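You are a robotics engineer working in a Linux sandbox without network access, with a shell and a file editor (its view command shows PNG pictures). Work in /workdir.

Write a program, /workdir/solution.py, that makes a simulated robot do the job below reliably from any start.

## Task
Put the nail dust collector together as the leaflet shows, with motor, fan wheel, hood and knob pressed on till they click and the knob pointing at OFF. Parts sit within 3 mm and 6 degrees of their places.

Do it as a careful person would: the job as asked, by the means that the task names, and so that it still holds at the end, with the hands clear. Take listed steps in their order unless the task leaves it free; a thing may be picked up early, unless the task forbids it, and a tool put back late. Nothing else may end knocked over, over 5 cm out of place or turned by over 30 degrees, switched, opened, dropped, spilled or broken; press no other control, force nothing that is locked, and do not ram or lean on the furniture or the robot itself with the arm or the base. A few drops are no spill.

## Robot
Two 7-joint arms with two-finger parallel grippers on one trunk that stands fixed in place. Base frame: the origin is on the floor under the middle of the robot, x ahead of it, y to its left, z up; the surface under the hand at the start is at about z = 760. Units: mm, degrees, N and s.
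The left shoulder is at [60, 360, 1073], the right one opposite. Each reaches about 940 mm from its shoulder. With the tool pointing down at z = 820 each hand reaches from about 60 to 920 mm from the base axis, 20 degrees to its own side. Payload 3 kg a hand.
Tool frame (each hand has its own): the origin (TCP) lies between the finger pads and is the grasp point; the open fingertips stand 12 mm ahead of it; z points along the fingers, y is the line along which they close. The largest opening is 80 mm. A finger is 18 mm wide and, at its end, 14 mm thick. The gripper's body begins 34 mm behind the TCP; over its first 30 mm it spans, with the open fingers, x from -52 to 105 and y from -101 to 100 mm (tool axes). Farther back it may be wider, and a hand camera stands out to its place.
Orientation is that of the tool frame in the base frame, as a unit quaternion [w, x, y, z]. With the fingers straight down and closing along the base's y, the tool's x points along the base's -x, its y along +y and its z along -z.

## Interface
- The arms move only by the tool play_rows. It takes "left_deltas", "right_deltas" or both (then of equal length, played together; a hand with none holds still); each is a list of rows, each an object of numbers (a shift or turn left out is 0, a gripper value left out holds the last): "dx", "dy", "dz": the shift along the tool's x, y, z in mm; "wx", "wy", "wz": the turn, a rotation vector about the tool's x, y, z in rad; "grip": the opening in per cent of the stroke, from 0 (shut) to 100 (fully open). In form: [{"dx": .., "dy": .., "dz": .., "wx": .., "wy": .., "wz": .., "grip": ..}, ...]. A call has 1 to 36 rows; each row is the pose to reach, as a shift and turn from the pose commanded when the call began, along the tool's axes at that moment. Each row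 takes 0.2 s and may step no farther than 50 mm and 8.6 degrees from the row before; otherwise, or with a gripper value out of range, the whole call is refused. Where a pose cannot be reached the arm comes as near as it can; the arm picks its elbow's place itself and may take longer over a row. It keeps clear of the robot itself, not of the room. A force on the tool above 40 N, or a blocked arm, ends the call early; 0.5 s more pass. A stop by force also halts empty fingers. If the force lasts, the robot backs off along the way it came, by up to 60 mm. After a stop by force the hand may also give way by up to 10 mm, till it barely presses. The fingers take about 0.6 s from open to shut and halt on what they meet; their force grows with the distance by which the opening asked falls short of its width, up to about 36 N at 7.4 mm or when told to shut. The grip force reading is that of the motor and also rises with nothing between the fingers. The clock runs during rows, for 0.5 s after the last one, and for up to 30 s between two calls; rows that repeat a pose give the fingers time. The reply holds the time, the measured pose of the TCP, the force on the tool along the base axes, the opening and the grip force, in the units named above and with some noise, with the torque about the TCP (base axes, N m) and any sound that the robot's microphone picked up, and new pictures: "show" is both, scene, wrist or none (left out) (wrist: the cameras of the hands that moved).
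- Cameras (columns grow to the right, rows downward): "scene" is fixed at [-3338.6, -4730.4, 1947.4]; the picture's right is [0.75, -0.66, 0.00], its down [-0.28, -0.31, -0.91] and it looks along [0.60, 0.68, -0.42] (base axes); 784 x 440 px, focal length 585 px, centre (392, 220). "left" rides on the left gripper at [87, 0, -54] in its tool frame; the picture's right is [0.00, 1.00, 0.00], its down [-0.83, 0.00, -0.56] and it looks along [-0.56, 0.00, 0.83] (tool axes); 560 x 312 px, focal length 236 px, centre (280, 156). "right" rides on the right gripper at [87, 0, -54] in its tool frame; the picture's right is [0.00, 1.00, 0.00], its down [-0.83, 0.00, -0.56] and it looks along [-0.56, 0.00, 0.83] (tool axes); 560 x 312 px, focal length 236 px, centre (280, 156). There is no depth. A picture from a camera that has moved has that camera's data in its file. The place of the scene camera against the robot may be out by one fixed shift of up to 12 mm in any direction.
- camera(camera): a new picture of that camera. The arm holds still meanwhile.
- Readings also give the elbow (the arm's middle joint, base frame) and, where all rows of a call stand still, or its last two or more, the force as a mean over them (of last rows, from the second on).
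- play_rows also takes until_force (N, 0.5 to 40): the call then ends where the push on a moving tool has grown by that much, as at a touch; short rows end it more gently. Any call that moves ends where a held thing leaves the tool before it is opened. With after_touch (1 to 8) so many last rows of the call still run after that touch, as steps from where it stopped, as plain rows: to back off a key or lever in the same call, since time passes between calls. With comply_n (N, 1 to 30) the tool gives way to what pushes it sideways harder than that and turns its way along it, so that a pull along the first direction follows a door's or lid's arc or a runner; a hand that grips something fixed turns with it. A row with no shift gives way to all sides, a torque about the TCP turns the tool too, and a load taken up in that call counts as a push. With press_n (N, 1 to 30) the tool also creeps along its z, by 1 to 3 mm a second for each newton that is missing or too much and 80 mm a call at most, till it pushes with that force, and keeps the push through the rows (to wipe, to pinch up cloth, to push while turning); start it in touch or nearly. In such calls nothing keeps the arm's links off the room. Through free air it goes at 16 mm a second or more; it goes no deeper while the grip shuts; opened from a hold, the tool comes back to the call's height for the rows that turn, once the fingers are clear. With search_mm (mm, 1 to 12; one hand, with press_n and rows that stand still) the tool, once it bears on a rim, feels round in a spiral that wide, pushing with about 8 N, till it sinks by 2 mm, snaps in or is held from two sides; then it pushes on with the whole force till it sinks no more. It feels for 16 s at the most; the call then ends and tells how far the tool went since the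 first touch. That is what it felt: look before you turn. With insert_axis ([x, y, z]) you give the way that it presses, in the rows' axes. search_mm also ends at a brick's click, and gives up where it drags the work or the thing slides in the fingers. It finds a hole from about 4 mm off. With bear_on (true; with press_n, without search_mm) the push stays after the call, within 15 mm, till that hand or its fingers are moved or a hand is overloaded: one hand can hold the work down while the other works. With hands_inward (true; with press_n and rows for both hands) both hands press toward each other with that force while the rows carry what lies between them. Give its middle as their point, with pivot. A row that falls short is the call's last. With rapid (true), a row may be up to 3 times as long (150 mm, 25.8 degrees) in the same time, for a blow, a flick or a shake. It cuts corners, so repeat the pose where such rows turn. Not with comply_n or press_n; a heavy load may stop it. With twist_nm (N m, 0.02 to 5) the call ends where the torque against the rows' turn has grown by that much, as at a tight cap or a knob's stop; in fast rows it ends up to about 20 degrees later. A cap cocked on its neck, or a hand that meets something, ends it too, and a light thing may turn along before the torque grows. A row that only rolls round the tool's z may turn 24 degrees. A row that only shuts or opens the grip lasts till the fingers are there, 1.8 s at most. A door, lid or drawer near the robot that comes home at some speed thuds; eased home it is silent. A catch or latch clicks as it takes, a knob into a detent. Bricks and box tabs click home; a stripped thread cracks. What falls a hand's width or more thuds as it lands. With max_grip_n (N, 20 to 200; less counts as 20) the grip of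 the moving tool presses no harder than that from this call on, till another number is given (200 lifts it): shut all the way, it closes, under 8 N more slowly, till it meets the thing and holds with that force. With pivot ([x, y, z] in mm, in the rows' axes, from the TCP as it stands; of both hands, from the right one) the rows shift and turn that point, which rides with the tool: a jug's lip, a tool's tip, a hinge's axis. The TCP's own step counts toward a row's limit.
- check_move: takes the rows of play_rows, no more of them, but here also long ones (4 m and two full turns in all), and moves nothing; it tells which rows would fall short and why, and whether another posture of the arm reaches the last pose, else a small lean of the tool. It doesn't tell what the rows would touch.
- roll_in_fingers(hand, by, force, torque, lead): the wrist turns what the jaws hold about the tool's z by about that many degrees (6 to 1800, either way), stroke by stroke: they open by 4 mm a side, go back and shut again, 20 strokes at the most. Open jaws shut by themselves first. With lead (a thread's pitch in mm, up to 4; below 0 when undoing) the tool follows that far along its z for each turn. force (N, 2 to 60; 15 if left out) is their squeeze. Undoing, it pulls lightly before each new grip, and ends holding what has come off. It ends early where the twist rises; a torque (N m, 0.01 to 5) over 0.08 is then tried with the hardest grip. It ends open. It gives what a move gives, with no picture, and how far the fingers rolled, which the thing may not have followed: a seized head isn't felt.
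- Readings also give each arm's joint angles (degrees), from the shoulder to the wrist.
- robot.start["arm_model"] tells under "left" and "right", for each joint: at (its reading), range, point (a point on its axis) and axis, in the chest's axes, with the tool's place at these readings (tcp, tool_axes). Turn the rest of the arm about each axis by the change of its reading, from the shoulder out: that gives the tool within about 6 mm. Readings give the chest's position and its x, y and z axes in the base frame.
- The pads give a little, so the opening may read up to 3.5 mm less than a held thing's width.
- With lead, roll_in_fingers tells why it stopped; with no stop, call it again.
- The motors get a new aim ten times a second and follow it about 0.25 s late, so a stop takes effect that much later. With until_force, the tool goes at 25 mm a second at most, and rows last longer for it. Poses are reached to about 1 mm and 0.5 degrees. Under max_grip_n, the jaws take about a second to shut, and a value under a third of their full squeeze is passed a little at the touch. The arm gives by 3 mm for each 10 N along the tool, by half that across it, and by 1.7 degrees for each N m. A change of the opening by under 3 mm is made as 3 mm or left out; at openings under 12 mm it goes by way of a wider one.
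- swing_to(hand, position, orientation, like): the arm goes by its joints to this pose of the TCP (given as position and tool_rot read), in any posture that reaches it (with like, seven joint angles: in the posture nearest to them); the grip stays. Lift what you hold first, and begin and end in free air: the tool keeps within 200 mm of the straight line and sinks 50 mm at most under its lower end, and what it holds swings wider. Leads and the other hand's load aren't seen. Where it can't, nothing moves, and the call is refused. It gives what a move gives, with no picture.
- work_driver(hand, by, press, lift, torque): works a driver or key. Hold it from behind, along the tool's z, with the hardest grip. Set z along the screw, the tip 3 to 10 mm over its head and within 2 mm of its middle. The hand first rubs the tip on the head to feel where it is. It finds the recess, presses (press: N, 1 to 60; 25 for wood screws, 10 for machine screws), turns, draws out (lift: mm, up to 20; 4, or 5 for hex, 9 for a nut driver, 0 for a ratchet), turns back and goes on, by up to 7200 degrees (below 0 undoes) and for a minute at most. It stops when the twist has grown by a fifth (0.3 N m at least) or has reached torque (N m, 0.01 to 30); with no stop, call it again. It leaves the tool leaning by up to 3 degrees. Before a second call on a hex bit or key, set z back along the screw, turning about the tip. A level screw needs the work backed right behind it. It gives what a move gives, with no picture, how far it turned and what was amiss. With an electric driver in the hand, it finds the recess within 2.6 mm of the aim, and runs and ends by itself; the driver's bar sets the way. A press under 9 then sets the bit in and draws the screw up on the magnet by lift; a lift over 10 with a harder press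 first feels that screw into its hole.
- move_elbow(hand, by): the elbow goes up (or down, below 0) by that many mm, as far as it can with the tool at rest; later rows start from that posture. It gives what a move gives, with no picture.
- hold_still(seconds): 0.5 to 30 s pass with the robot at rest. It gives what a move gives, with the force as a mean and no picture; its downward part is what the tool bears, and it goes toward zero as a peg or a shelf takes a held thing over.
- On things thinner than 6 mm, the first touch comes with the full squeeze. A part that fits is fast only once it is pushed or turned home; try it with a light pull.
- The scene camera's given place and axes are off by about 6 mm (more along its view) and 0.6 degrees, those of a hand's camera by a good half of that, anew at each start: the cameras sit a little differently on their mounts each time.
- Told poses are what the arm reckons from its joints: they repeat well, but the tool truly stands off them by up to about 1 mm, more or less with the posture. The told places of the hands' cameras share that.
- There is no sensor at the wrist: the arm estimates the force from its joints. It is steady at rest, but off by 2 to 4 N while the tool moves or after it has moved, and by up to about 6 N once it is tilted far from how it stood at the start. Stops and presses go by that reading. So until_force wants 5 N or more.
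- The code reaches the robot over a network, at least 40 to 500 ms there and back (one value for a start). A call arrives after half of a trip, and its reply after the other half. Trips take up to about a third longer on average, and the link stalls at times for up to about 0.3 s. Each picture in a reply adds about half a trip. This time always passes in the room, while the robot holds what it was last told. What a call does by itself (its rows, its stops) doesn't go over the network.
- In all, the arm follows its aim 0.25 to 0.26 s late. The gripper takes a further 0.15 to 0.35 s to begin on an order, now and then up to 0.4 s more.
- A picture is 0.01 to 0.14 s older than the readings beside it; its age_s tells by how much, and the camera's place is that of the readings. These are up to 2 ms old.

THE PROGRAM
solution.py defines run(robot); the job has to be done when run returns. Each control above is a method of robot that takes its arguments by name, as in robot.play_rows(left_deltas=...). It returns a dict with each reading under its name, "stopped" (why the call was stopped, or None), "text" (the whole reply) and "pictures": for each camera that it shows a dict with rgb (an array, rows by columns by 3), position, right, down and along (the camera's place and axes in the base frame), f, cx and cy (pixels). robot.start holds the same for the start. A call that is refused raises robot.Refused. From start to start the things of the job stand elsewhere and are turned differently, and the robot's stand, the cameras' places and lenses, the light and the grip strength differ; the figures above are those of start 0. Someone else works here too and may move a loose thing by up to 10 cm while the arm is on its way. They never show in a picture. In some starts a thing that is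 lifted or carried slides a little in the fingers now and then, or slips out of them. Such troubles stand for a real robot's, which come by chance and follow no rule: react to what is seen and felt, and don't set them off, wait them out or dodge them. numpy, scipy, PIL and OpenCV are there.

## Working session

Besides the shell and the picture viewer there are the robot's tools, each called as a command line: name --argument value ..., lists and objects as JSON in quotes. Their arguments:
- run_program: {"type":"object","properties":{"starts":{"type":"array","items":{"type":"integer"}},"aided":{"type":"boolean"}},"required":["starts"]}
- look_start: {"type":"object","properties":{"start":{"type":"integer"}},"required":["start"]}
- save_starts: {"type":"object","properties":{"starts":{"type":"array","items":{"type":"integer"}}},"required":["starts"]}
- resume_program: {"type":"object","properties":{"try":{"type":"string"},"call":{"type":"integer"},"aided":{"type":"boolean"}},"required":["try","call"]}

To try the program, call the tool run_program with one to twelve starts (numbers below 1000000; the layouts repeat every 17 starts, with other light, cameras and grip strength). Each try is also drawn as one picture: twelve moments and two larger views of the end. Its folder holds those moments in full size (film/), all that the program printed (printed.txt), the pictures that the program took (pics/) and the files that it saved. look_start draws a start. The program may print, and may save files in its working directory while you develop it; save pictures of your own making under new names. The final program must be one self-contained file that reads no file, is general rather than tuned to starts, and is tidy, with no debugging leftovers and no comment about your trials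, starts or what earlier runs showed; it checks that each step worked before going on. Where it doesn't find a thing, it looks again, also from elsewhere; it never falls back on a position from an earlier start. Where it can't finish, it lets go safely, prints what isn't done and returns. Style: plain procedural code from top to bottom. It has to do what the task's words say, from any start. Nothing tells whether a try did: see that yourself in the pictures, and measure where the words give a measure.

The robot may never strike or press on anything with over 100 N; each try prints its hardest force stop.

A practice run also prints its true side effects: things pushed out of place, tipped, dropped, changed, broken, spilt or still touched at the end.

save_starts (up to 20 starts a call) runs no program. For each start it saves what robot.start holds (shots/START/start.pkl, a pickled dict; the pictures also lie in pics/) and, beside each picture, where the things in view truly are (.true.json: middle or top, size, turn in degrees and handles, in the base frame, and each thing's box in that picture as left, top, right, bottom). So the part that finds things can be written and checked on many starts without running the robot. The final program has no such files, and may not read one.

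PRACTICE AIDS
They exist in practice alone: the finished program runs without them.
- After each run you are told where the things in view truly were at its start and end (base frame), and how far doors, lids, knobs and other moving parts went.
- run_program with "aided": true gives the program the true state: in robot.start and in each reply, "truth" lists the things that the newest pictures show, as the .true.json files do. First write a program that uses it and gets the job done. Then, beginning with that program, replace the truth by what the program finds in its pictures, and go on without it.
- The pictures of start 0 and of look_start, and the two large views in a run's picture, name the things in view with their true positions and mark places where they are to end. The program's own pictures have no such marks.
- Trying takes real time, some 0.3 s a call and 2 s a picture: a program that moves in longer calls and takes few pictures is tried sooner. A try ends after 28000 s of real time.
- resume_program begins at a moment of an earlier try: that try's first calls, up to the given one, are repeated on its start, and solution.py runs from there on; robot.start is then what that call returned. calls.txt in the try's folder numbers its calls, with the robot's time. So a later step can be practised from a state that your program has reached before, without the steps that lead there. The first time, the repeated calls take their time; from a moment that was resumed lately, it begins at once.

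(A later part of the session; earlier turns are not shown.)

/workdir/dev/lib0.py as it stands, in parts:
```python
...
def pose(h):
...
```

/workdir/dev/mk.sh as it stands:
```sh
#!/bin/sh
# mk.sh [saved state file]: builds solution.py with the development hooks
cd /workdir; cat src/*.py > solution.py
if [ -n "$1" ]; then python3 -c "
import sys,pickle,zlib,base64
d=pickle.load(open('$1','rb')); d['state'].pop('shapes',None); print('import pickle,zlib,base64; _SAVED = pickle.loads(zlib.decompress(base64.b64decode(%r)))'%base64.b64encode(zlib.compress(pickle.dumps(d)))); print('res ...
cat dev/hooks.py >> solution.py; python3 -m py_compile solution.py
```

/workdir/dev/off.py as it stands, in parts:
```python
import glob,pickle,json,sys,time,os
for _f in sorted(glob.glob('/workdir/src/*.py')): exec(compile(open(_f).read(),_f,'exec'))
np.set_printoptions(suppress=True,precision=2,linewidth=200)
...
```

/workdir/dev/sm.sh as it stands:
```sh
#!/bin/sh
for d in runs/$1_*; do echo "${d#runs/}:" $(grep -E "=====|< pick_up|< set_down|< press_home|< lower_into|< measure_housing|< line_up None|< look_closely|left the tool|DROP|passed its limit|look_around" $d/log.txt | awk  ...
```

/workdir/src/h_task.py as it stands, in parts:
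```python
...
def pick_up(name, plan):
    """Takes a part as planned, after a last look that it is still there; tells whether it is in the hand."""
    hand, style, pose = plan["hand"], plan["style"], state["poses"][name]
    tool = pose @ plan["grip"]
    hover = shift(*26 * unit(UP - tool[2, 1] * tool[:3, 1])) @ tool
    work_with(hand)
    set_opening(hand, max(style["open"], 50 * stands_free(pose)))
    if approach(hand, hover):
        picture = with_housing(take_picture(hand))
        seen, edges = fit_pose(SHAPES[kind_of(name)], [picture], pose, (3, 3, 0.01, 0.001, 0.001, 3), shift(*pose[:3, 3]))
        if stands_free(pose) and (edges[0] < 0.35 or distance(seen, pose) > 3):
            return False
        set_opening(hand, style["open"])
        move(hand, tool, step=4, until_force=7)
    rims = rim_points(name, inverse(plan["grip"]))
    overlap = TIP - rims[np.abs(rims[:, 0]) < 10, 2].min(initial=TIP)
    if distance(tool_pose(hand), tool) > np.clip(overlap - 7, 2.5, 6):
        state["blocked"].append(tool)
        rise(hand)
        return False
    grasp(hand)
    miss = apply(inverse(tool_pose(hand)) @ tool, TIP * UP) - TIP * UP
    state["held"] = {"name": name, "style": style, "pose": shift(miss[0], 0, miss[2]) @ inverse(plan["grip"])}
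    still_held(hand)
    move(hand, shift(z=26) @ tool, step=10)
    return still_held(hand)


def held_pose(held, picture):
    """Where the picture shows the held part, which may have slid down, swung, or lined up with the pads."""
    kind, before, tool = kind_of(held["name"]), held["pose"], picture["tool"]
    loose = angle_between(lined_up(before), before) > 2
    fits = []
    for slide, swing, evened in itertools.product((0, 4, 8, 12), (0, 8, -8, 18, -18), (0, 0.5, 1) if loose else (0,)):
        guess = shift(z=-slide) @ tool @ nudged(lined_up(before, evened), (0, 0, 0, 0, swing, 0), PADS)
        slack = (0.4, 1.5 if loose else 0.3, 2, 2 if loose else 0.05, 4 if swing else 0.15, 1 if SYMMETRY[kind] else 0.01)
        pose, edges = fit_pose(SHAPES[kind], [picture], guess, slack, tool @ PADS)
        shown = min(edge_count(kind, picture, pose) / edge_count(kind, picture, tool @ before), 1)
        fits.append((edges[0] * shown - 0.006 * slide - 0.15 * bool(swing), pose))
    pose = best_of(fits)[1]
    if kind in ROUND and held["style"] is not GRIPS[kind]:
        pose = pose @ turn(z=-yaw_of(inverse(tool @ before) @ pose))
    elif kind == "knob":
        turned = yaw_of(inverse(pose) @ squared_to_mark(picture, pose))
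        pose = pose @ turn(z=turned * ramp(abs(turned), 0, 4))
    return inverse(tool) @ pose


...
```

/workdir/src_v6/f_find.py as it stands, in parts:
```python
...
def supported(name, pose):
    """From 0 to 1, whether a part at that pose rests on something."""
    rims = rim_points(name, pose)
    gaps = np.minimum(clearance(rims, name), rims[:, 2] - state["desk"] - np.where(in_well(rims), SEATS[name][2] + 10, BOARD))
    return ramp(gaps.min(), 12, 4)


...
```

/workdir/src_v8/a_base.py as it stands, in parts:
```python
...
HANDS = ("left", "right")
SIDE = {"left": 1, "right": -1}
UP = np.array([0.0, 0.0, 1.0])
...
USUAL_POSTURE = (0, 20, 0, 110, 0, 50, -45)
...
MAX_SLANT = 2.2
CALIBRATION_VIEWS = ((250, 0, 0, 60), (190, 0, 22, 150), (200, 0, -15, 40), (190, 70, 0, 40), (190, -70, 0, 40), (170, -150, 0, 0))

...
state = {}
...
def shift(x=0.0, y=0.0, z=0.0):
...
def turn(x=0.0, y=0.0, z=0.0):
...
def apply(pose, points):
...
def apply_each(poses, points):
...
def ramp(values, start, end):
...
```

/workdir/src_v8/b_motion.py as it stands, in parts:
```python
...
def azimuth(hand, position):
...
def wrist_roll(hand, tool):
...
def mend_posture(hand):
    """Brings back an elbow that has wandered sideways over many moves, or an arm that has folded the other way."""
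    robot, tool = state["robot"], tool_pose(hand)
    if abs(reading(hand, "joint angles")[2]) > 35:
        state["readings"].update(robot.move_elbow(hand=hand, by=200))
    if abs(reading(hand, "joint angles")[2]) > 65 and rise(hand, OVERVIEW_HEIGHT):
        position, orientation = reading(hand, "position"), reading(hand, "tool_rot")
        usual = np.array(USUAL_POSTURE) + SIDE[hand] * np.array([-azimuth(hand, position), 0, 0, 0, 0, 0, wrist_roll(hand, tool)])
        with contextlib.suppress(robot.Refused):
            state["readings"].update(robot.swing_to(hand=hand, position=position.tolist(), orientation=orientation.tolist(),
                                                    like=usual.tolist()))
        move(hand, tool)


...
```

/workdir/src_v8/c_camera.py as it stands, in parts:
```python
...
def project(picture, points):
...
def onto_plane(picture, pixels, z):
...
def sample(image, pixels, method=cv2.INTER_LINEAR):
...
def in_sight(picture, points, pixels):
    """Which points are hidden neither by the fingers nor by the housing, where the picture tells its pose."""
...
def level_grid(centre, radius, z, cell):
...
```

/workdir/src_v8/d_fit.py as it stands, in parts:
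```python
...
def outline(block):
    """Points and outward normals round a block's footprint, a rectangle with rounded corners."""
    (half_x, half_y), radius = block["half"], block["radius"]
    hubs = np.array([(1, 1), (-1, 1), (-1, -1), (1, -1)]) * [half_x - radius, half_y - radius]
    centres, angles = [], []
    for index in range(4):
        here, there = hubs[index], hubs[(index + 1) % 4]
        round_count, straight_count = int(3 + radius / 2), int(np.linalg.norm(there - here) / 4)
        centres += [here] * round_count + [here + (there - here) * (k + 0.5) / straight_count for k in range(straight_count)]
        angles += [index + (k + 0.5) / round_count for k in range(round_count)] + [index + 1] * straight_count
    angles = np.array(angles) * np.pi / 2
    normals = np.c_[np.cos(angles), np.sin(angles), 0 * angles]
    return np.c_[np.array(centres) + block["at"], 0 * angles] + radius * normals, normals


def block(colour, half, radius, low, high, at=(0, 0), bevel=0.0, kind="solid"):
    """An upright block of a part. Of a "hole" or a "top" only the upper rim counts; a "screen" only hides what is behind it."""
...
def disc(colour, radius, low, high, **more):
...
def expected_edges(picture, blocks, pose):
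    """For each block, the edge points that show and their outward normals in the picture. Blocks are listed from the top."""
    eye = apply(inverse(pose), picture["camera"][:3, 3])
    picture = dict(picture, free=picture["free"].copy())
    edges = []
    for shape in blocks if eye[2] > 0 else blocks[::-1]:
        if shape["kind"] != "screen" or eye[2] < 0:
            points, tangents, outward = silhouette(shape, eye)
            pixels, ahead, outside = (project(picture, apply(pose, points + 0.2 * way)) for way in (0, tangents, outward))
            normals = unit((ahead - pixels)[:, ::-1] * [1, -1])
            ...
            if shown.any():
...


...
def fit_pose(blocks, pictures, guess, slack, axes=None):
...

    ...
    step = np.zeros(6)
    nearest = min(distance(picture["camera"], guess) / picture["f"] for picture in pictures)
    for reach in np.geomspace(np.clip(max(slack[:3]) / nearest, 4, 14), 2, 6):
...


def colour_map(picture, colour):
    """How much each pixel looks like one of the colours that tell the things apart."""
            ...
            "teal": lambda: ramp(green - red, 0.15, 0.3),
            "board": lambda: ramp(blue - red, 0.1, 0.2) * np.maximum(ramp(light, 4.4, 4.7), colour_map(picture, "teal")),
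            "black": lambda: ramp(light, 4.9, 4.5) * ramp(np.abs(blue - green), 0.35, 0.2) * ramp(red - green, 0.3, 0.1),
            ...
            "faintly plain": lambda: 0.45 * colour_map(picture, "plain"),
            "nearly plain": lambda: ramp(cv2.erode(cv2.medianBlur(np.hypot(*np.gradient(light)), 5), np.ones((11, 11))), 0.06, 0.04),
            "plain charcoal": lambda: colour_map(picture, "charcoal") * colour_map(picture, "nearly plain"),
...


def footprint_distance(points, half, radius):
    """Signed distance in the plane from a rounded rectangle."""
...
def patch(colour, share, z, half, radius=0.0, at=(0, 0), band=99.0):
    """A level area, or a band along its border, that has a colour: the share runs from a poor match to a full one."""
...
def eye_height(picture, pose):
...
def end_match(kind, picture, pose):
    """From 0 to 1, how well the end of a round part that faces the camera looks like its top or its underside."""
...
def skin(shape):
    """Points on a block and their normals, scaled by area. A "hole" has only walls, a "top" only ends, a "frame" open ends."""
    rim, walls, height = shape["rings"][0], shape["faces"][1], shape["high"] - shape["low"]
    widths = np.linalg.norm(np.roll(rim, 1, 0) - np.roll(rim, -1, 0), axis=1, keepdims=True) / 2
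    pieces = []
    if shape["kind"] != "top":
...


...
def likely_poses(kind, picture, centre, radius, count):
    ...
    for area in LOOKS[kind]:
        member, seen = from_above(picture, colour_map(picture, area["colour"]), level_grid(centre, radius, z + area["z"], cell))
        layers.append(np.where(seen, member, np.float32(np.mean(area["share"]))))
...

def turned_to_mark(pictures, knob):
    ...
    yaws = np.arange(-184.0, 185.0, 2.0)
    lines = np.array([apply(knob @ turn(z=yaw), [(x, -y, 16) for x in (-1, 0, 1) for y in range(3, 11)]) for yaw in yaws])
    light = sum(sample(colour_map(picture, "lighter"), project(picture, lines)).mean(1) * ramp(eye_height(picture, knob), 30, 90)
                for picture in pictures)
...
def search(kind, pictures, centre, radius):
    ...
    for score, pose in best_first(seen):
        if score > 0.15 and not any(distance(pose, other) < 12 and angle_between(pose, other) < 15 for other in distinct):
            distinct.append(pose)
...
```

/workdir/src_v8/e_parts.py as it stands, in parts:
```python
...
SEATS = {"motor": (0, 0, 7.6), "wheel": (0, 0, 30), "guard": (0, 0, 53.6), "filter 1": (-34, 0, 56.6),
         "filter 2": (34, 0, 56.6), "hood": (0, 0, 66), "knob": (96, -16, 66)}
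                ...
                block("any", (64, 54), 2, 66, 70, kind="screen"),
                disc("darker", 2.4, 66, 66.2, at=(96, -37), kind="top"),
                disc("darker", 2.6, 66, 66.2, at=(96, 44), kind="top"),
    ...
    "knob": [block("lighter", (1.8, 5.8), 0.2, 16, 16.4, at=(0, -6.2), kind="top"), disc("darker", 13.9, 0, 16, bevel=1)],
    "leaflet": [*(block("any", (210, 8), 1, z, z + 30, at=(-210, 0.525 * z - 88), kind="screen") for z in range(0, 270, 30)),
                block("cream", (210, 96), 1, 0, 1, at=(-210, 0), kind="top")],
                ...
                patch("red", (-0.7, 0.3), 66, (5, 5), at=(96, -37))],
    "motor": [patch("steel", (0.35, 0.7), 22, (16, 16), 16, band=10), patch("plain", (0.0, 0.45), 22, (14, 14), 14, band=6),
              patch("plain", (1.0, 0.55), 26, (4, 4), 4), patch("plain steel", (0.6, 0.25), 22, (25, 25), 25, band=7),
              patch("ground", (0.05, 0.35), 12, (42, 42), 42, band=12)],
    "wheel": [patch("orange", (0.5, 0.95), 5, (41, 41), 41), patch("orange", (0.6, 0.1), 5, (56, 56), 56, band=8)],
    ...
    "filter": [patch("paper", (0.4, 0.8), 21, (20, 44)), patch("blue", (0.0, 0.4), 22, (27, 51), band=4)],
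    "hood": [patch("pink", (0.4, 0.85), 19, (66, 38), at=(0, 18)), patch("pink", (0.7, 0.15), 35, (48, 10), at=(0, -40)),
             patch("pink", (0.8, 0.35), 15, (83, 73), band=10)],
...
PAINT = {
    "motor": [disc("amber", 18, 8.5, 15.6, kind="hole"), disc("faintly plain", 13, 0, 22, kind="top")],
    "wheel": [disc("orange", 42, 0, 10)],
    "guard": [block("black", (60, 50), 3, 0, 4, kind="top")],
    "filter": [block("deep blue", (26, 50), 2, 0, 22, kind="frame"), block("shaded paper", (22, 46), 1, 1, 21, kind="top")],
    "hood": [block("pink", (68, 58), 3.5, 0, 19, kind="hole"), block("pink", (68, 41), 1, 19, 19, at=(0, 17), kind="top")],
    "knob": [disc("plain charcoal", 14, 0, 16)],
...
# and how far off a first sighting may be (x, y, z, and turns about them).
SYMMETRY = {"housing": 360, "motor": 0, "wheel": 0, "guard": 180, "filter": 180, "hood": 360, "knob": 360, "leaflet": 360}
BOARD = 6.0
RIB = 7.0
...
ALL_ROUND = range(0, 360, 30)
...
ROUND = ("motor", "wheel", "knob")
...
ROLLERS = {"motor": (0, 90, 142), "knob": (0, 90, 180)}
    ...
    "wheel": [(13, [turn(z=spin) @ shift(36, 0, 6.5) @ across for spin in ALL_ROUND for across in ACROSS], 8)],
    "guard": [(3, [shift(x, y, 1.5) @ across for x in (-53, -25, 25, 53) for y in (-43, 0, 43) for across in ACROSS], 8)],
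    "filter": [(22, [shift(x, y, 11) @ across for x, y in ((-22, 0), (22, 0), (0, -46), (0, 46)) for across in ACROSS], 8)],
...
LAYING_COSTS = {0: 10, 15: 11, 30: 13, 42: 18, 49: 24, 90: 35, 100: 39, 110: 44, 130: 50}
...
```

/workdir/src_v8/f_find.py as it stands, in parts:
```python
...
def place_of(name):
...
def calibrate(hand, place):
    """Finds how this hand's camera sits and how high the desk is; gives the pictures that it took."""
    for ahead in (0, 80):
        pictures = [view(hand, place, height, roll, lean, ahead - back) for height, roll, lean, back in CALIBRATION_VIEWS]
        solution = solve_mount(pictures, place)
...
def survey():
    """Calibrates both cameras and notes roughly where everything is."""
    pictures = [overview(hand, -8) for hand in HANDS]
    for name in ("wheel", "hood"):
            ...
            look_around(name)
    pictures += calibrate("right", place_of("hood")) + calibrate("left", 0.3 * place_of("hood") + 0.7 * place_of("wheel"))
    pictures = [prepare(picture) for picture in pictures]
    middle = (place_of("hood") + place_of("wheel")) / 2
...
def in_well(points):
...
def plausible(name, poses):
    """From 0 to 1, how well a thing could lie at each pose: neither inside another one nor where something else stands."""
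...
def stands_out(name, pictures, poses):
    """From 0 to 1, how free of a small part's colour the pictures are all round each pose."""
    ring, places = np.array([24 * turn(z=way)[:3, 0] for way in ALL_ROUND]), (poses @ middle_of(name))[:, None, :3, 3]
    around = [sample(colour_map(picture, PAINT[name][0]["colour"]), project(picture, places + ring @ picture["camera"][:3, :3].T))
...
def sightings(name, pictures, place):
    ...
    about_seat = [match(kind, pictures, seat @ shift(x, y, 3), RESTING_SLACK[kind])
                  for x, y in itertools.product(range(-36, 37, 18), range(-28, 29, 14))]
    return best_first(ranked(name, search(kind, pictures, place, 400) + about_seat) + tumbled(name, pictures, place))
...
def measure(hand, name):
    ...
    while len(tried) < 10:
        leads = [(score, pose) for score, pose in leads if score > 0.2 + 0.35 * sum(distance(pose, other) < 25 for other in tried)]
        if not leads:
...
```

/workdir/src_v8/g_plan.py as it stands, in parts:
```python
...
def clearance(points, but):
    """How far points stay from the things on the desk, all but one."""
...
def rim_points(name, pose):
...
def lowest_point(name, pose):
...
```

```bash
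cd /workdir && cat > dev/wrap.py <<'EOF'
import glob
BR={'a:47':'(190, 70, 0, 40)','b:144':'orientation=orientation','d:11':'for k in range(straight_count)','d:60':'for way in (0,',
'd:147':'colour_map(picture, "teal")','d:160':'np.ones((11, 11))','d:266':'level_grid(centre','d:286':'for yaw in yaws','d:320':'for picture in pictures','d:341':'for other in distinct',
'e:23':'disc("darker"','e:24':'for z in range','e:33':'patch("plain", (0.0','e:40':'patch("pink", (0.7','e:44':'patch("ground"','e:52':'block("shaded','e:53':'block("pink", (68, 41)',
'e:58':'"knob": 360','e:63':'"guard"','e:98':'for x in (-53','e:99':'for x, y in','f:72':'for height, roll','f:209':'for way in ALL_ROUND','f:285':'if score > 0.2','g:105':'for hand in HANDS]','h:40':'(3, 3, 0.01','h:66':'2 if loose else 0.05'}
NEW={
'b:142':'''        swung = np.array([-azimuth(hand, position), 0, 0, 0, 0, 0, wrist_roll(hand, tool)])
        usual = np.array(USUAL_POSTURE) + SIDE[hand] * swung''',
'b:144':'''            state["readings"].update(robot.swing_to(hand=hand, position=position.tolist(),''',
'b:145':'''                                                    orientation=orientation.tolist(), like=usual.tolist()))''',
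'c:158':'''    fine = (after - before) / (4 * top - 2 * before - 2 * after + 1e-9)
    return steps[index] + (steps[1] - steps[0]) * np.clip(fine, -1, 1)''',
'd:19':'''    """An upright block of a part. Of a "hole" or a "top" only the upper rim counts; a "screen" only hides things."""''',
'd:53':'''    """For each block, listed from the top, the edge points that show and their outward normals in the picture."""''',
'd:142':'''            "pink": lambda: (ramp(red - green, 0.04, 0.15) * ramp(red - green, 0.55, 0.4)
                             * ramp(blue - green, -0.2, -0.08)),''',
'd:147':'''            "board": lambda: (ramp(blue - red, 0.1, 0.2)
                              * np.maximum(ramp(light, 4.4, 4.7), colour_map(picture, "teal"))),''',
'd:148':'''            "black": lambda: (ramp(light, 4.9, 4.5) * ramp(np.abs(blue - green), 0.35, 0.2)
                              * ramp(red - green, 0.3, 0.1)),''',
'd:208':'''        plain = sample(colour_map(picture, "plain"), pixels)[in_sight(picture, ring, pixels)]
        return 0.85 * ramp(np.mean([1, *plain]), 0.3, 0.7)''',
'd:216':'''        end = end_match(kind, picture, pose) if kind in ROUND else 1
        return ramp((coloured[0] + 80) / (shown[0] + 80), 0.15, 0.4) * end''',
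'd:228':'''    """Points on a block and their normals, scaled by area.

    A "hole" has only walls, a "top" only ends, a "frame" open ends.
    """''',
'd:287':'''    light = sum(sample(colour_map(picture, "lighter"), project(picture, lines)).mean(1)''',
'd:288':'''                * ramp(eye_height(picture, knob), 30, 90) for picture in pictures)''',
'f:52':'''    """Yields pictures and their place: from above where a thing last was, above the other things, then all round."""''',
'f:96':'''    pictures += calibrate("right", place_of("hood"))
    pictures += calibrate("left", 0.3 * place_of("hood") + 0.7 * place_of("wheel"))''',
'f:125':'''    """From 0 to 1, how well a part could lie at each pose: neither inside another nor where something else stands."""''',
'f:127':'''    shares = np.array([*itertools.product((-0.5, 0, 0.5), (-0.5, 0, 0.5), (0.7,))])
    core = apply_each(poses, shares * [*base["half"], base["high"]])''',
'f:135':'''    rims = rim_points(name, pose)''',
'f:136':'''    floor = np.where(in_well(rims), SEATS[name][2] + 10, BOARD if name in ROLLERS else BOARD + RIB)
    gaps = np.minimum(clearance(rims, name), rims[:, 2] - state["desk"] - floor)''',
'f:164':'''    colour = PAINT[name][0]["colour"]
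    around = [sample(colour_map(picture, colour), project(picture, places + ring @ picture["camera"][:3, :3].T))''',
'f:179':'''            chosen = chance.choice(pixels, 9000)
            places.append(onto_plane(picture, chosen, state["desk"] + chance.uniform(10, 100, (9000, 1))))''',
'f:185':'''        apart = stands_out(name, pictures, poses) if kind in ROLLERS else 1
        return (coloured - strictness * shown) * plausible(name, poses) * apart''',
'f:198':'''    """Scored poses of a part that may lie anyhow: rough ones are fitted, turned over, laid at rest and jostled."""''',
'g:40':'''    """Adds to the cost of reaching how near fingers, hand and wrist come to other things and to blocked poses."""''',
'g:53':'''    touching = np.minimum(finger_gap + 1.5, body_gap) < -allowance
    costs[np.isfinite(costs)] += np.where(touching, np.inf, tight) + 3 * blocked''',
'g:60':'''    ranges = [style[key] for key in ("spins", "leans", "offsets", "raises", "tips")]
    for spin, lean, offset, up, tip in itertools.product(*ranges):''',
'g:75':'''    """Poses at which a part could be laid down with room around it; one that can roll stays on a board if it can."""''',
'g:79':'''    grounds = (("bare board", 14), ("bare board", 5), ("ground", 25)) if kind in ROLLERS else (("ground", 8),)
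    for ground, margin in grounds:''',
'g:81':'''            around = apply(turn(z=-yaw), level_grid((0, 0), 100, 0.0, 2.0))
            footprint = footprint_distance(around, base["half"], base["radius"]) < margin''',
'g:102':'''    straight = min((taking[hand] + seating[hand]).min() for hand in HANDS)
    if straight > np.min([*taking.values()]) + np.min([*onward.values()]):''',
'g:130':'''    grounded = np.array([shift(z=-lowest_point(name, pose)) @ pose for pose in poses])
    return grounded, [LAYING_COSTS[tilt] for tilt in tilts]''',
'g:137':'''    crowding = 4 * ramp(clearance(places + 15 * UP, name), 70, 20)
    spot_costs = crowding + np.linalg.norm(places - pose[:3, 3], axis=1) / 200''',
'h:160':'''    """Lowers the held part till it bears, on later attempts feeling for the seat; tells whether it went right in."""''',
}
for f in sorted(glob.glob('/workdir/src/*.py')):
    L=open(f).read().split('\n')
    for i,l in enumerate(L):
        k=f"{f.split('/')[-1][0]}:{i+1}"
        if k in NEW: L[i]=NEW[k]
        elif k in BR:
            j=l.index(BR[k]); st=[]
            for n,c in enumerate(l[:j]):
                if c in '([{': st.append(n)
                if c in ')]}': st.pop()
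            L[i]=l[:j].rstrip()+'\n'+' '*(st[-1]+1 if st else len(l)-len(l.lstrip()))+l[j:]
    open(f,'w').write('\n'.join(L))
EOF
python3 dev/wrap.py; awk 'length>120 {print FILENAME":"FNR": "$0}' src/*.py; cat src/*.py > out/after.py; python3 - <<'EOF'
import ast,difflib
a,b=[ast.unparse(ast.parse(open(f'/workdir/out/{n}.py').read())).split('\n') for n in ('before','after')]
for l in difflib.unified_diff(a,b,n=0,lineterm=''):
    if l[0]=='-' and '"""' not in l: print(l[:110])
EOF
sed -n '/^def turned_to_mark/,/^def squared/p' src/d_fit.py; sed -n '/^def supported/,/^def middle/p' src/f_find.py; sed -n '/^def mend_posture/,/^def approach/p' src/b_motion.py; python3 dev/t37.py knob 034_8:90 027_9:68
```

```text
--- 
-        usual = np.array(USUAL_POSTURE) + SIDE[hand] * np.array([-azimuth(hand, position), 0, 0, 0, 0, 0, wri
-    return steps[index] + (steps[1] - steps[0]) * np.clip((after - before) / (4 * top - 2 * before - 2 * afte
-        return 0.85 * ramp(np.mean([1, *sample(colour_map(picture, 'plain'), pixels)[in_sight(picture, ring, 
-        return ramp((coloured[0] + 80) / (shown[0] + 80), 0.15, 0.4) * (end_match(kind, picture, pose) if kin
-    pictures += calibrate('right', place_of('hood')) + calibrate('left', 0.3 * place_of('hood') + 0.7 * place
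-    core = apply_each(poses, np.array([*itertools.product((-0.5, 0, 0.5), (-0.5, 0, 0.5), (0.7,))]) * [*base[
-    rims, floor = (rim_points(name, pose), BOARD if name in ROLLERS else BOARD + RIB)
-    gaps = np.minimum(clearance(rims, name), rims[:, 2] - state['desk'] - np.where(in_well(rims), SEATS[name]
-    around = [sample(colour_map(picture, PAINT[name][0]['colour']), project(picture, places + ring @ picture[
-            places.append(onto_plane(picture, chance.choice(pixels, 9000), state['desk'] + chance.uniform(10,
-        return (coloured - strictness * shown) * plausible(name, poses) * (stands_out(name, pictures, poses) 
-    costs[np.isfinite(costs)] += np.where(np.minimum(finger_gap + 1.5, body_gap) < -allowance, np.inf, tight)
-    for spin, lean, offset, up, tip in itertools.product(*(style[key] for key in ('spins', 'leans', 'offsets'
-    for ground, margin in (('bare board', 14), ('bare board', 5), ('ground', 25)) if kind in ROLLERS else (('
-            footprint = footprint_distance(apply(turn(z=-yaw), level_grid((0, 0), 100, 0.0, 2.0)), base['half
-    if min(((taking[hand] + seating[hand]).min() for hand in HANDS)) > np.min([*taking.values()]) + np.min([*
-    return (np.array([shift(z=-lowest_point(name, pose)) @ pose for pose in poses]), [LAYING_COSTS[tilt] for 
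-    spot_costs = 4 * ramp(clearance(places + 15 * UP, name), 70, 20) + np.linalg.norm(places - pose[:3, 3], a
def turned_to_mark(pictures, knob):
    """The knob's pose, turned so that its -y runs along the white mark."""
    yaws = np.arange(-184.0, 185.0, 2.0)
    lines = np.array([apply(knob @ turn(z=yaw), [(x, -y, 16) for x in (-1, 0, 1) for y in range(3, 11)])
                      for yaw in yaws])
    light = sum(sample(colour_map(picture, "lighter"), project(picture, lines)).mean(1)
                * ramp(eye_height(picture, knob), 30, 90) for picture in pictures)
    return knob @ turn(z=peak_position(yaws, light))


def squared_to_mark(picture, knob):
def supported(name, pose):
    """From 0 to 1, whether a part at that pose rests on something; a wide one may lie on a board's ribs."""
    rims = rim_points(name, pose)
    floor = np.where(in_well(rims), SEATS[name][2] + 10, BOARD if name in ROLLERS else BOARD + RIB)
    gaps = np.minimum(clearance(rims, name), rims[:, 2] - state["desk"] - floor)
    return ramp(gaps.min(), 12, 4)


def middle_of(name):
def mend_posture(hand):
    """Brings back an elbow that has wandered sideways over many moves, or an arm that has folded the other way."""
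    robot, tool = state["robot"], tool_pose(hand)
    if abs(reading(hand, "joint angles")[2]) > 35:
        state["readings"].update(robot.move_elbow(hand=hand, by=200))
    if abs(reading(hand, "joint angles")[2]) > 65 and rise(hand, OVERVIEW_HEIGHT):
        position, orientation = reading(hand, "position"), reading(hand, "tool_rot")
        swung = np.array([-azimuth(hand, position), 0, 0, 0, 0, 0, wrist_roll(hand, tool)])
        usual = np.array(USUAL_POSTURE) + SIDE[hand] * swung
        with contextlib.suppress(robot.Refused):
            state["readings"].update(robot.swing_to(hand=hand, position=position.tolist(),
                                                    orientation=orientation.tolist(), like=usual.tolist()))
        move(hand, tool)


def approach(hand, goal):
034_start8 90 0.67 tilt 90 [-0.4 -0.9 -0.5 99.2] next 0.35 tilt 88 d 15 12s [ 1.  0. -0.] [1.  1.  0.8 1. ]
027_start9 68 0.92 tilt 179 [ 1.1  0.2 -0.7 -2.5] next 0.63 tilt 149 d 4 13s [ 0.  0. -1.] [1.  1.  1.  0.9]
```

```bash
cd /workdir && cp -r src src_v9 && sh dev/mk.sh && python3 -c "print([(s,s%17) for s in range(340006,340014)])"
```

```text
[(340006, 6), (340007, 7), (340008, 8), (340009, 9), (340010, 10), (340011, 11), (340012, 12), (340013, 13)]
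```

run_program --starts '[340006,340007,340008,340009,340010,340011,340012,340013]'

```text
start 340006: the program ran to its end; ended at 496 s after 234 calls; force stops 0; side effects: none; picture: runs/042_start340006/film.png
truly, at the start (base frame, mm): dust collector housing middle [668.0, 15.0, 789.0], turned -93.0 degrees; fan guard middle [714.0, 369.0, 771.0], turned 92.0 degrees; filter cassette middle [534.0, -345.0, 768.0], turned -96.0 degrees; filter cassette middle [634.0, -351.0, 768.0], turned -9.0 degrees; fan motor middle [626.0, 192.0, 774.0], turned 13.0 degrees; fan wheel middle [708.0, 201.0, 767.0], turned -95.0 degrees; grille hood middle [689.0, -215.0, 774.0], turned -86.0 degrees; speed knob middle [626.0, 249.0, 765.0], turned 90.0 degrees; blue parts board middle [606.0, -257.0, 754.0], turned -99.0 degrees; teal parts board middle [675.0, 282.0, 757.0], turned -95.0 degrees
truly, at the end (base frame, mm): dust collector housing middle [668.0, 15.0, 789.0], turned -93.0 degrees; fan guard middle [669.0, 36.0, 812.0], turned 87.0 degrees; filter cassette middle [672.0, 72.0, 819.0], turned -93.0 degrees; filter cassette middle [667.0, 2.0, 819.0], turned -93.0 degrees; grille hood middle [669.0, 37.0, 835.0], turned -93.0 degrees; speed knob middle [648.0, -58.0, 825.0], turned -93.0 degrees
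truly, parts that move: acetone pump slides from 0 (shut) to 8 (open) mm: -0 at the start, -0 to -0 on the way, -0 at the end; pink curing lamp ten second button slides from 0 (shut) to 3 (open) mm: -0 at the start, -0 to -0 on the way, -0 at the end; pink curing lamp thirty second button slides from 0 (shut) to 3 (open) mm: -0 at the start, -0 to -0 on the way, -0 at the end
Fitted the motor.
Fitted the wheel.
Fitted the guard.
Fitted the filter 1.
Fitted the filter 2.
Fitted the hood.
Fitted the knob.
calls [234, 53] cpu 71

start 340007: the program ran to its end; ended at 541 s after 227 calls; force stops 0; side effects: none; picture: runs/042_start340007/film.png
truly, at the start (base frame, mm): dust collector housing middle [664.0, 124.0, 800.0], turned 170.0 degrees; fan guard middle [776.0, 423.0, 777.0], turned 89.0 degrees; filter cassette middle [587.0, -213.0, 779.0], turned -155.0 degrees; filter cassette middle [733.0, -213.0, 779.0], turned -141.0 degrees; fan motor middle [624.0, 251.0, 785.0], turned 169.0 degrees; fan wheel middle [722.0, 296.0, 778.0], turned -91.0 degrees; grille hood middle [658.0, -61.0, 785.0], turned 150.0 degrees; speed knob middle [645.0, 366.0, 776.0], turned -84.0 degrees; blue parts board middle [657.0, -134.0, 765.0], turned -91.0 degrees; cotton pad middle [843.0, -216.0, 765.0], its own corners [[812.0, -187.0, 764.0], [812.0, -237.0, 764.0], [873.0, -245.0, 765.0], [873.0, -195.0, 765.0]], 100% lying open; cotton pad middle [841.0, -285.0, 765.0], its own corners [[806.0, -262.0, 764.0], [815.0, -311.0, 764.0], [875.0, -309.0, 764.0], [867.0, -259.0, 764.0]], 100% lying open; teal parts board middle [683.0, 374.0, 768.0], turned -91.0 degrees; acetone pump middle [966.0, -277.0, 857.0], slid to -0.0 (shut 0.0, open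 8.0); gel brush middle [805.0, -2.0, 766.0], turned -94.0 degrees; instrument tray middle [841.0, -433.0, 777.0], turned -92.0 degrees; acetone dispenser middle [966.0, -277.0, 802.0], turned -92.0 degrees
truly, at the end (base frame, mm): dust collector housing middle [665.0, 124.0, 800.0], turned 170.0 degrees; fan guard middle [686.0, 121.0, 823.0], turned -9.0 degrees; filter cassette middle [652.0, 126.0, 830.0], turned 171.0 degrees; grille hood middle [686.0, 121.0, 845.0], turned 170.0 degrees; speed knob middle [594.0, 152.0, 836.0], turned 169.0 degrees
truly, parts that move: acetone pump slides from 0 (shut) to 8 (open) mm: -0 at the start, -0 to -0 on the way, -0 at the end; pink curing lamp ten second button slides from 0 (shut) to 3 (open) mm: -0 at the start, -0 to -0 on the way, -0 at the end; pink curing lamp thirty second button slides from 0 (shut) to 3 (open) mm: -0 at the start, -0 to -0 on the way, -0 at the end; pink curing lamp sixty second button slides from 0 (shut) to 3 (open) mm: -0 at the start, -0 to -0 on the way, -0 at the end
Fitted the motor.
Fitted the wheel.
Fitted the guard.
Fitted the filter 1.
Fitted the filter 2.
Fitted the hood.
Fitted the knob.
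calls [227, 51] cpu 73

start 340008: the program ran to its end; ended at 510 s after 230 calls; force stops 0; side effects: none; picture: runs/042_start340008/film.png
truly, at the start (base frame, mm): dust collector housing middle [668.0, 162.0, 792.0], turned -86.0 degrees; fan guard middle [720.0, 499.0, 770.0], turned 100.0 degrees; filter cassette middle [654.0, -217.0, 771.0], turned 5.0 degrees; filter cassette middle [759.0, -197.0, 771.0], turned 56.0 degrees; fan motor middle [573.0, 345.0, 777.0], turned -90.0 degrees; fan wheel middle [673.0, 362.0, 771.0], turned -90.0 degrees; grille hood middle [683.0, -60.0, 778.0], turned -1.0 degrees; speed knob middle [571.0, 420.0, 768.0], turned 0.0 degrees; teal parts board middle [633.0, 440.0, 761.0], turned -90.0 degrees; blue parts board middle [689.0, -125.0, 757.0], turned -85.0 degrees; practice nail middle [838.0, 339.0, 765.0], turned -84.0 degrees; practice nail middle [826.0, 423.0, 765.0], turned -78.0 degrees; gel brush middle [824.0, 89.0, 759.0], turned -84.0 degrees; gel brush middle [858.0, 94.0, 759.0], turned -80.0 degrees
truly, at the end (base frame, mm): dust collector housing middle [668.0, 162.0, 792.0], turned -86.0 degrees; fan guard middle [667.0, 183.0, 816.0], turned 94.0 degrees; filter cassette middle [668.0, 149.0, 822.0], turned -86.0 degrees; grille hood middle [666.0, 183.0, 838.0], turned -86.0 degrees; speed knob middle [658.0, 86.0, 829.0], turned -86.0 degrees; teal parts board middle [633.0, 440.0, 761.0], turned -90.0 degrees
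truly, parts that move: pink curing lamp ten second button slides from 0 (shut) to 3 (open) mm: -0 at the start, -0 to -0 on the way, -0 at the end; pink curing lamp thirty second button slides from 0 (shut) to 3 (open) mm: -0 at the start, -0 to -0 on the way, -0 at the end; pink curing lamp sixty second button slides from 0 (shut) to 3 (open) mm: -0 at the start, -0 to -0 on the way, -0 at the end
Fitted the motor.
Fitted the wheel.
Fitted the guard.
Fitted the filter 1.
Fitted the filter 2.
Fitted the hood.
Fitted the knob.
calls [230, 53] cpu 73

start 340009: the program ran to its end; ended at 560 s after 224 calls; force stops 0; side effects: none; picture: runs/042_start340009/film.png
truly, at the start (base frame, mm): dust collector housing middle [657.0, 25.0, 800.0], turned -96.0 degrees; fan guard middle [649.0, 396.0, 781.0], turned -85.0 degrees; filter cassette middle [564.0, -337.0, 779.0], turned -81.0 degrees; filter cassette middle [693.0, -344.0, 779.0], turned 5.0 degrees; fan motor middle [571.0, 188.0, 785.0], turned -90.0 degrees; fan wheel middle [657.0, 215.0, 779.0], turned -22.0 degrees; grille hood middle [604.0, -190.0, 786.0], turned -61.0 degrees; speed knob middle [569.0, 263.0, 777.0], turned 0.0 degrees; teal parts board middle [631.0, 283.0, 769.0], turned -90.0 degrees; blue parts board middle [642.0, -261.0, 765.0], turned -85.0 degrees
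truly, at the end (base frame, mm): dust collector housing middle [657.0, 26.0, 800.0], turned -96.0 degrees; fan guard middle [660.0, 47.0, 824.0], turned -96.0 degrees; filter cassette middle [655.0, 13.0, 830.0], turned -96.0 degrees; grille hood middle [659.0, 47.0, 846.0], turned -96.0 degrees; speed knob middle [634.0, -47.0, 837.0], turned -97.0 degrees; dust collector leaflet middle [607.0, 702.0, 895.0], turned -88.0 degrees
truly, parts that move: acetone pump slides from 0 (shut) to 8 (open) mm: -0 at the start, -0 to -0 on the way, -0 at the end
Fitted the motor.
Fitted the wheel.
Fitted the guard.
Fitted the filter 1.
Fitted the filter 2.
Fitted the hood.
Fitted the knob.
calls [224, 50] cpu 72

start 340010: the program ran to its end; ended at 711 s after 319 calls; force stops 0; side effects: none; picture: runs/042_start340010/film.png
truly, at the start (base frame, mm): dust collector housing middle [431.0, 449.0, 804.0], turned -42.0 degrees; fan guard middle [306.0, 801.0, 782.0], turned 122.0 degrees; filter cassette middle [684.0, 184.0, 783.0], turned 40.0 degrees; filter cassette middle [750.0, 239.0, 783.0], turned 40.0 degrees; fan motor middle [310.0, 573.0, 789.0], turned -47.0 degrees; fan wheel middle [371.0, 654.0, 783.0], turned -47.0 degrees; grille hood middle [594.0, 302.0, 790.0], turned -160.0 degrees; teal parts board middle [288.0, 684.0, 773.0], turned -47.0 degrees; gel brush middle [644.0, 517.0, 771.0], turned -49.0 degrees; practice nail middle [513.0, 730.0, 777.0], turned -49.0 degrees; gel brush middle [669.0, 540.0, 771.0], turned -45.0 degrees; practice nail middle [455.0, 792.0, 777.0], turned -43.0 degrees; gel brush middle [693.0, 563.0, 771.0], turned -47.0 degrees; pink gel pot middle [677.0, 672.0, 775.0], turned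 -47.0 degrees; blue parts board middle [661.0, 279.0, 769.0], turned -50.0 degrees; practice nail middle [396.0, 854.0, 777.0], turned -44.0 degrees
truly, at the end (base frame, mm): dust collector housing middle [431.0, 449.0, 804.0], turned -42.0 degrees; fan guard middle [415.0, 463.0, 828.0], turned 139.0 degrees; filter cassette middle [440.0, 440.0, 834.0], turned 138.0 degrees; grille hood middle [415.0, 463.0, 850.0], turned -41.0 degrees; speed knob middle [476.0, 387.0, 841.0], turned -42.0 degrees; teal parts board middle [288.0, 684.0, 773.0], turned -47.0 degrees
truly, parts that move: pink curing lamp ten second button slides from 0 (shut) to 3 (open) mm: -0 at the start, -0 to -0 on the way, -0 at the end; pink curing lamp thirty second button slides from 0 (shut) to 3 (open) mm: -0 at the start, -0 to -0 on the way, -0 at the end; pink curing lamp sixty second button slides from 0 (shut) to 3 (open) mm: -0 at the start, -0 to -0 on the way, -0 at the end; shaker start button slides from 0 (shut) to 3 (open) mm: -0 at the start, -0 to -0 on the way, -0 at the end; acetone pump slides from 0 (shut) to 8 (open) mm: -0 at the start, -0 to -0 on the way, -0 at the end
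Fitted the motor.
Fitted the wheel.
Fitted the guard.
Fitted the filter 2.
Fitted the filter 1.
Fitted the hood.
Fitted the knob.
calls [319, 75] cpu 144

start 340011: the program ran to its end; ended at 481 s after 223 calls; force stops 0; side effects: none; picture: runs/042_start340011/film.png
truly, at the start (base frame, mm): dust collector housing middle [618.0, 27.0, 805.0], turned -92.0 degrees; fan guard middle [634.0, 363.0, 787.0], turned -107.0 degrees; filter cassette middle [573.0, -342.0, 784.0], turned -6.0 degrees; filter cassette middle [659.0, -351.0, 784.0], turned -6.0 degrees; fan motor middle [619.0, 190.0, 790.0], turned -81.0 degrees; fan wheel middle [715.0, 223.0, 784.0], turned -81.0 degrees; grille hood middle [685.0, -203.0, 791.0], turned 30.0 degrees; speed knob middle [628.0, 239.0, 782.0], turned -80.0 degrees; blue parts board middle [625.0, -259.0, 770.0], turned -96.0 degrees; teal parts board middle [664.0, 293.0, 774.0], turned -81.0 degrees; practice nail middle [855.0, 165.0, 778.0], turned -95.0 degrees; practice nail middle [859.0, 250.0, 778.0], turned -89.0 degrees; practice nail middle [862.0, 335.0, 778.0], turned -89.0 degrees
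truly, at the end (base frame, mm): dust collector housing middle [618.0, 27.0, 805.0], turned -92.0 degrees; fan guard middle [620.0, 49.0, 829.0], turned -92.0 degrees; filter cassette middle [620.0, 84.0, 835.0], turned -91.0 degrees; filter cassette middle [618.0, 15.0, 835.0], turned -91.0 degrees; grille hood middle [619.0, 49.0, 851.0], turned -92.0 degrees; speed knob middle [600.0, -47.0, 842.0], turned -92.0 degrees
truly, parts that move: acetone pump slides from 0 (shut) to 8 (open) mm: -0 at the start, -0 to -0 on the way, -0 at the end
Fitted the motor.
Fitted the wheel.
Fitted the guard.
Fitted the filter 1.
Fitted the filter 2.
Fitted the hood.
Fitted the knob.
calls [223, 50] cpu 71

start 340012: the program ran to its end; ended at 592 s after 254 calls; force stops 0; side effects: none; picture: runs/042_start340012/film.png
truly, at the start (base frame, mm): dust collector housing middle [749.0, -113.0, 806.0], turned -6.0 degrees; fan guard middle [879.0, 221.0, 785.0], turned -11.0 degrees; filter cassette middle [610.0, -480.0, 785.0], turned 27.0 degrees; filter cassette middle [738.0, -505.0, 785.0], turned -162.0 degrees; fan motor middle [742.0, 44.0, 791.0], turned 69.0 degrees; fan wheel middle [832.0, 32.0, 784.0], turned -106.0 degrees; grille hood middle [703.0, -319.0, 791.0], turned -52.0 degrees; speed knob middle [750.0, 115.0, 782.0], turned -16.0 degrees; blue parts board middle [696.0, -394.0, 771.0], turned -104.0 degrees
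truly, at the end (base frame, mm): dust collector housing middle [747.0, -112.0, 806.0], turned -6.0 degrees; fan guard middle [725.0, -110.0, 829.0], turned -6.0 degrees; fan wheel middle [726.0, -110.0, 809.0], turned -68.0 degrees; grille hood middle [726.0, -110.0, 852.0], turned -6.0 degrees; speed knob middle [820.0, -136.0, 842.0], turned -6.0 degrees
truly, parts that move: acetone pump slides from 0 (shut) to 8 (open) mm: -0 at the start, -0 to -0 on the way, -0 at the end
Fitted the motor.
Fitted the wheel.
Fitted the guard.
Fitted the filter 2.
Fitted the filter 1.
Fitted the hood.
Fitted the knob.
calls [254, 55] cpu 86

start 340013: the program ran to its end; ended at 560 s after 248 calls; force stops 0; side effects: none; picture: runs/042_start340013/film.png
truly, at the start (base frame, mm): dust collector housing middle [782.0, -14.0, 802.0], turned -94.0 degrees; fan guard middle [831.0, 336.0, 784.0], turned 127.0 degrees; filter cassette middle [672.0, -357.0, 781.0], turned 64.0 degrees; filter cassette middle [825.0, -370.0, 781.0], turned -42.0 degrees; fan motor middle [739.0, 144.0, 787.0], turned 12.0 degrees; fan wheel middle [835.0, 172.0, 780.0], turned -91.0 degrees; grille hood middle [731.0, -205.0, 787.0], turned 80.0 degrees; speed knob middle [734.0, 231.0, 778.0], turned -1.0 degrees; blue parts board middle [746.0, -279.0, 767.0], turned -96.0 degrees
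truly, at the end (base frame, mm): dust collector housing middle [782.0, -11.0, 802.0], turned -94.0 degrees; filter cassette middle [781.0, -24.0, 832.0], turned 86.0 degrees; filter cassette middle [787.0, 44.0, 832.0], turned -94.0 degrees; grille hood middle [784.0, 10.0, 847.0], turned -94.0 degrees; speed knob middle [761.0, -84.0, 838.0], turned -97.0 degrees
truly, parts that move: acetone pump slides from 0 (shut) to 8 (open) mm: -0 at the start, -0 to -0 on the way, -0 at the end
Fitted the motor.
Fitted the wheel.
Fitted the guard.
Fitted the filter 1.
Fitted the filter 2.
Fitted the hood.
Fitted the knob.
calls [248, 55] cpu 68
```

```bash
cd /workdir && sh dev/sm.sh 041
```

```text
041_*:grep: runs/041_*/log.txt: No such file or directory
```

```bash
cd /workdir && sh dev/sm.sh 042; sed -n '/===== knob/,$p' runs/042_start340013/log.txt | grep -vE "> |settled" | cut -c1-150 | tail -n +6
```

```text
042_start340006: | motor: .73 p l| wheel: .91 p l| guard: .79 p l .74| filter: .92 p l .82| filter: .92 p l .90| hood: .90 p l P| knob: .98 p l
042_start340007: | motor: .70 p l| wheel: .90 p l| guard: .74 p l .69| filter: .81 p l .70| filter: .86 p l .76| hood: .89 p l P| knob: .98 p l
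042_start340008: | motor: .69 p l| wheel: .88 p l| guard: .80 p l .71| filter: .87 p l .95| filter: .89 p l .92| hood: .84 p l P| knob: .98 p l
042_start340009: | motor: .72 p l| wheel: .90 p l| guard: .82 p l .74| filter: .80 p l .68| filter: .84 p l .89| hood: .90 p l P| knob: .99 p l
042_start340010: look_! look_!| motor: .72 p l| wheel: .92 p l| guard: .73 p SLIP line_! .83 p SLIP line_! .83 p l .74| filter: .84 p SLIP line_! .90 p l .73| filter: .86 p l .91| hood: .90 p SLIP line_! .89 p l P| knob: .99 p l
042_start340011: | motor: .74 p l| wheel: .90 p l| guard: .82 p l .73| filter: .86 p l .69| filter: .84 p l .82| hood: .84 p l P| knob: .99 p l
042_start340012: | motor: .71 p l| wheel: .93 p SLIP line_! .69 p l| guard: .83 p l .67| filter: .89 p l .90| filter: .90 p l .86| hood: .87 p l P| knob: .99 p l
042_start340013: | motor: .67 p l| wheel: .89 p l| guard: .83 p l .70| filter: .87 p lower! l .64| filter: .91 p l .83| hood: .92 p l P| knob: .98 p l
    #212 t=494.9 play_ l n=18 p (733.90, 232.40, 903.20) F (0.30, 0.00, 0.50) w 79.90
    #213 pic49 left [733.9, 232.4, 903.2, -0.2, -0.0, 24.2] q [18.0, 35.0, -9.0, 94.0, 7.0, 51.0, 31.0]
  < look_closely ((0.98, [733.7, 232.2, 769.2, -0.0, -0.0, -0.4]), (0.98, [733.7, 232.2, 769.2, -0.0, -0.0, -0.3])) 0.8s
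< measure None [733.7, 232.2, 769.2, -0.0, -0.0, -0.4] ERR None 0.8s
  < plan_move {cost:6.60, risk:3.53, hand:left, grip:[-2.8, -2.4, 16.7, 11.6, -13.8, 40.0], spot:None} 0.0s
    #214 t=498.0 play_ l n=3 p (733.90, 232.40, 903.20) F (0.20, 0.00, 0.60) w 50.20
    #215 t=500.2 play_ l n=7 p (730.70, 229.50, 903.10) F (0.70, -0.50, 0.70) w 50.20
    #216 t=505.1 play_ l n=20 until_force=12 p (731.70, 230.70, 811.70) F (0.70, 1.00, 0.80) w 50.20
    #217 pic50 left [731.7, 230.7, 811.7, 11.6, -13.7, 39.8] q [31.0, 43.0, -20.0, 104.0, -4.0, 26.0, 61.0]
    fit (pic50) moved [-0.1, 0.2, -0.0, 0.0, 0.0, 0.0] [0.97]
    #218 t=507.4 play_ l n=3 p (731.60, 230.70, 811.70) F (0.80, 1.00, 0.90) w 39.90
    #219 t=509.8 play_ l n=8 until_force=7 p (730.70, 229.30, 786.20) F (1.40, -0.50, -0.10) w 39.90
    #220 t=511.7 play_ l n=3 p (730.80, 229.30, 786.20) F (1.50, -0.60, 0.10) w 26.70
    #221 t=513.4 play_ l n=4 p (730.90, 230.20, 812.20) F (1.50, 0.60, -0.50) w 26.70
  < pick_up True 0.1s
    #222 t=515.1 play_ l n=4 p (730.80, 230.30, 895.40) F (0.30, -0.70, -1.40) w 26.70
    #223 t=519.3 play_ l n=17 p (758.80, -84.30, 873.20) F (-0.80, 0.50, 0.10) w 26.70
      #224 pic51 left [758.8, -84.3, 873.2, -14.6, -10.8, -53.9] q [23.0, 59.0, 14.0, 62.0, -6.0, 43.0, -21.0]
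      held moved [0.1, -0.0, -0.1, -0.0, -0.0, -0.1]
    < look_at_held pic51 ERR None 0.2s
      fit (pic51) moved [0.8, 3.3, -0.1, 0.0, -0.0, -1.2] [0.59]
    < track_housing True 0.0s
    #225 t=521.3 play_ l n=2 p (758.40, -80.10, 873.20) F (-1.00, -0.50, -0.90) w 26.70
      #226 pic52 left [758.4, -80.1, 873.2, -14.7, -9.8, -55.1] q [22.0, 59.0, 15.0, 63.0, -6.0, 43.0, -23.0]
      held moved [0.0, 0.0, -0.1, 1.0, -0.0, 3.2]
    < look_at_held pic52 ERR None 0.2s
      fit (pic52) moved [-1.1, 0.5, -0.0, 0.0, -0.0, 0.7] [0.6]
    < track_housing True 0.0s
    #227 t=523.4 play_ l n=2 p (758.50, -79.70, 873.70) F (-0.40, -0.20, -0.30) w 26.70
      #228 pic53 left [758.5, -79.7, 873.7, -14.2, -11.6, -51.6] q [23.0, 58.0, 13.0, 65.0, -6.0, 41.0, -19.0]
      held moved [0.0, -0.1, -0.3, -1.7, 0.0, -5.4]
    < look_at_held pic53 ERR None 0.2s
      fit (pic53) moved [0.8, -0.6, -0.0, 0.0, -0.0, -0.5] [0.57]
    < track_housing True 0.0s
    #229 t=525.4 play_ l n=2 p (757.90, -79.90, 874.00) F (-0.50, 0.50, 0.10) w 26.70
      #230 pic54 left [757.9, -79.9, 874.0, -15.1, -9.6, -57.3] q [22.0, 59.0, 15.0, 63.0, -6.0, 44.0, -26.0]
      held moved [-0.0, 0.1, 0.4, 0.4, 0.0, 1.3]
    < look_at_held pic54 ERR None 0.2s
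      fit (pic54) moved [-1.1, -0.0, -0.1, 0.0, -0.0, 0.8] [0.61]
    < track_housing True 0.0s
  < line_up [760.5, -83.7, 830.4, -0.0, -0.0, -94.3] [783.6, 10.8, 764.4, -0.0, -0.0, -94.3] ERR None 1.0s
    #231 t=527.8 play_ l n=4 until_force=7 p (758.20, -81.40, 860.40) F (0.10, -0.80, 0.40) w 26.70
    #232 t=529.0 play_ l n=2 p (758.10, -80.20, 861.70) F (0.20, -0.10, -0.30) w 26.70
    #233 t=531.4 play_ l n=10 until_force=6 p (758.10, -81.30, 854.40) F (0.00, -2.40, 0.90) w 27.10 STOP stopped in row 7 (left hand): the force on t
    #234 pic55 left [758.1, -81.3, 854.4, -14.9, -10.5, -55.4] q [22.0, 60.0, 14.0, 63.0, -6.0, 41.0, -24.0]
    held moved [0.0, -0.0, -0.3, -0.1, 0.0, -0.5]
      #235 t=533.9 play_ l n=4 p (758.10, -81.20, 854.30) F (-1.50, -2.00, 5.10) w 27.10
      #236 t=535.5 play_ l n=4 p (758.20, -81.50, 854.00) F (-2.70, -1.80, 8.30) w 27.10
      #237 t=537.2 play_ l n=4 p (758.20, -81.50, 853.90) F (-1.20, -3.40, 10.90) w 27.10
      #238 t=538.8 play_ l n=4 p (757.70, -81.50, 847.50) F (1.30, -2.70, 4.80) w 27.10
      #239 t=540.5 play_ l n=4 p (757.80, -81.50, 847.30) F (1.40, -2.30, 8.60) w 27.10
      #240 t=542.1 play_ l n=4 p (757.90, -81.70, 847.00) F (-3.30, -0.40, 13.00) w 27.10
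      #241 t=543.8 play_ l n=4 p (757.90, -81.50, 846.70) F (-2.20, -2.10, 15.60) w 27.10
      #242 t=545.5 play_ l n=4 p (757.80, -81.50, 846.60) F (-3.90, -1.10, 18.50) w 27.10
      #243 t=547.1 play_ l n=4 p (758.10, -81.70, 846.10) F (-2.50, -1.00, 21.90) w 27.10 HEARD snap : snap
      #244 t=548.8 play_ l n=4 p (758.20, -81.70, 846.10) F (0.40, -2.60, 0.80) w 27.10
    < push None 0.0s
  < lower_into_seat True [97.2, -15.8, 64.7, 0.3, -0.0, -0.1] 0.3s
    #245 t=550.7 play_ l n=3 p (757.20, -82.30, 845.80) F (0.10, -3.60, 0.70) w 33.30
    #246 t=552.3 play_ l n=4 p (757.80, -80.40, 868.30) F (0.60, 1.30, 0.20) w 34.00
    #247 t=553.8 play_ l n=3 p (758.50, -80.60, 902.90) F (0.50, 0.70, -0.30) w 34.00
  < let_go None 0.0s
< move_part None 1.4s
#248 t=560.0 play_ l n=27 p (378.20, 469.60, 1123.80) F (-0.10, 0.20, 0.70) w 34.00
```

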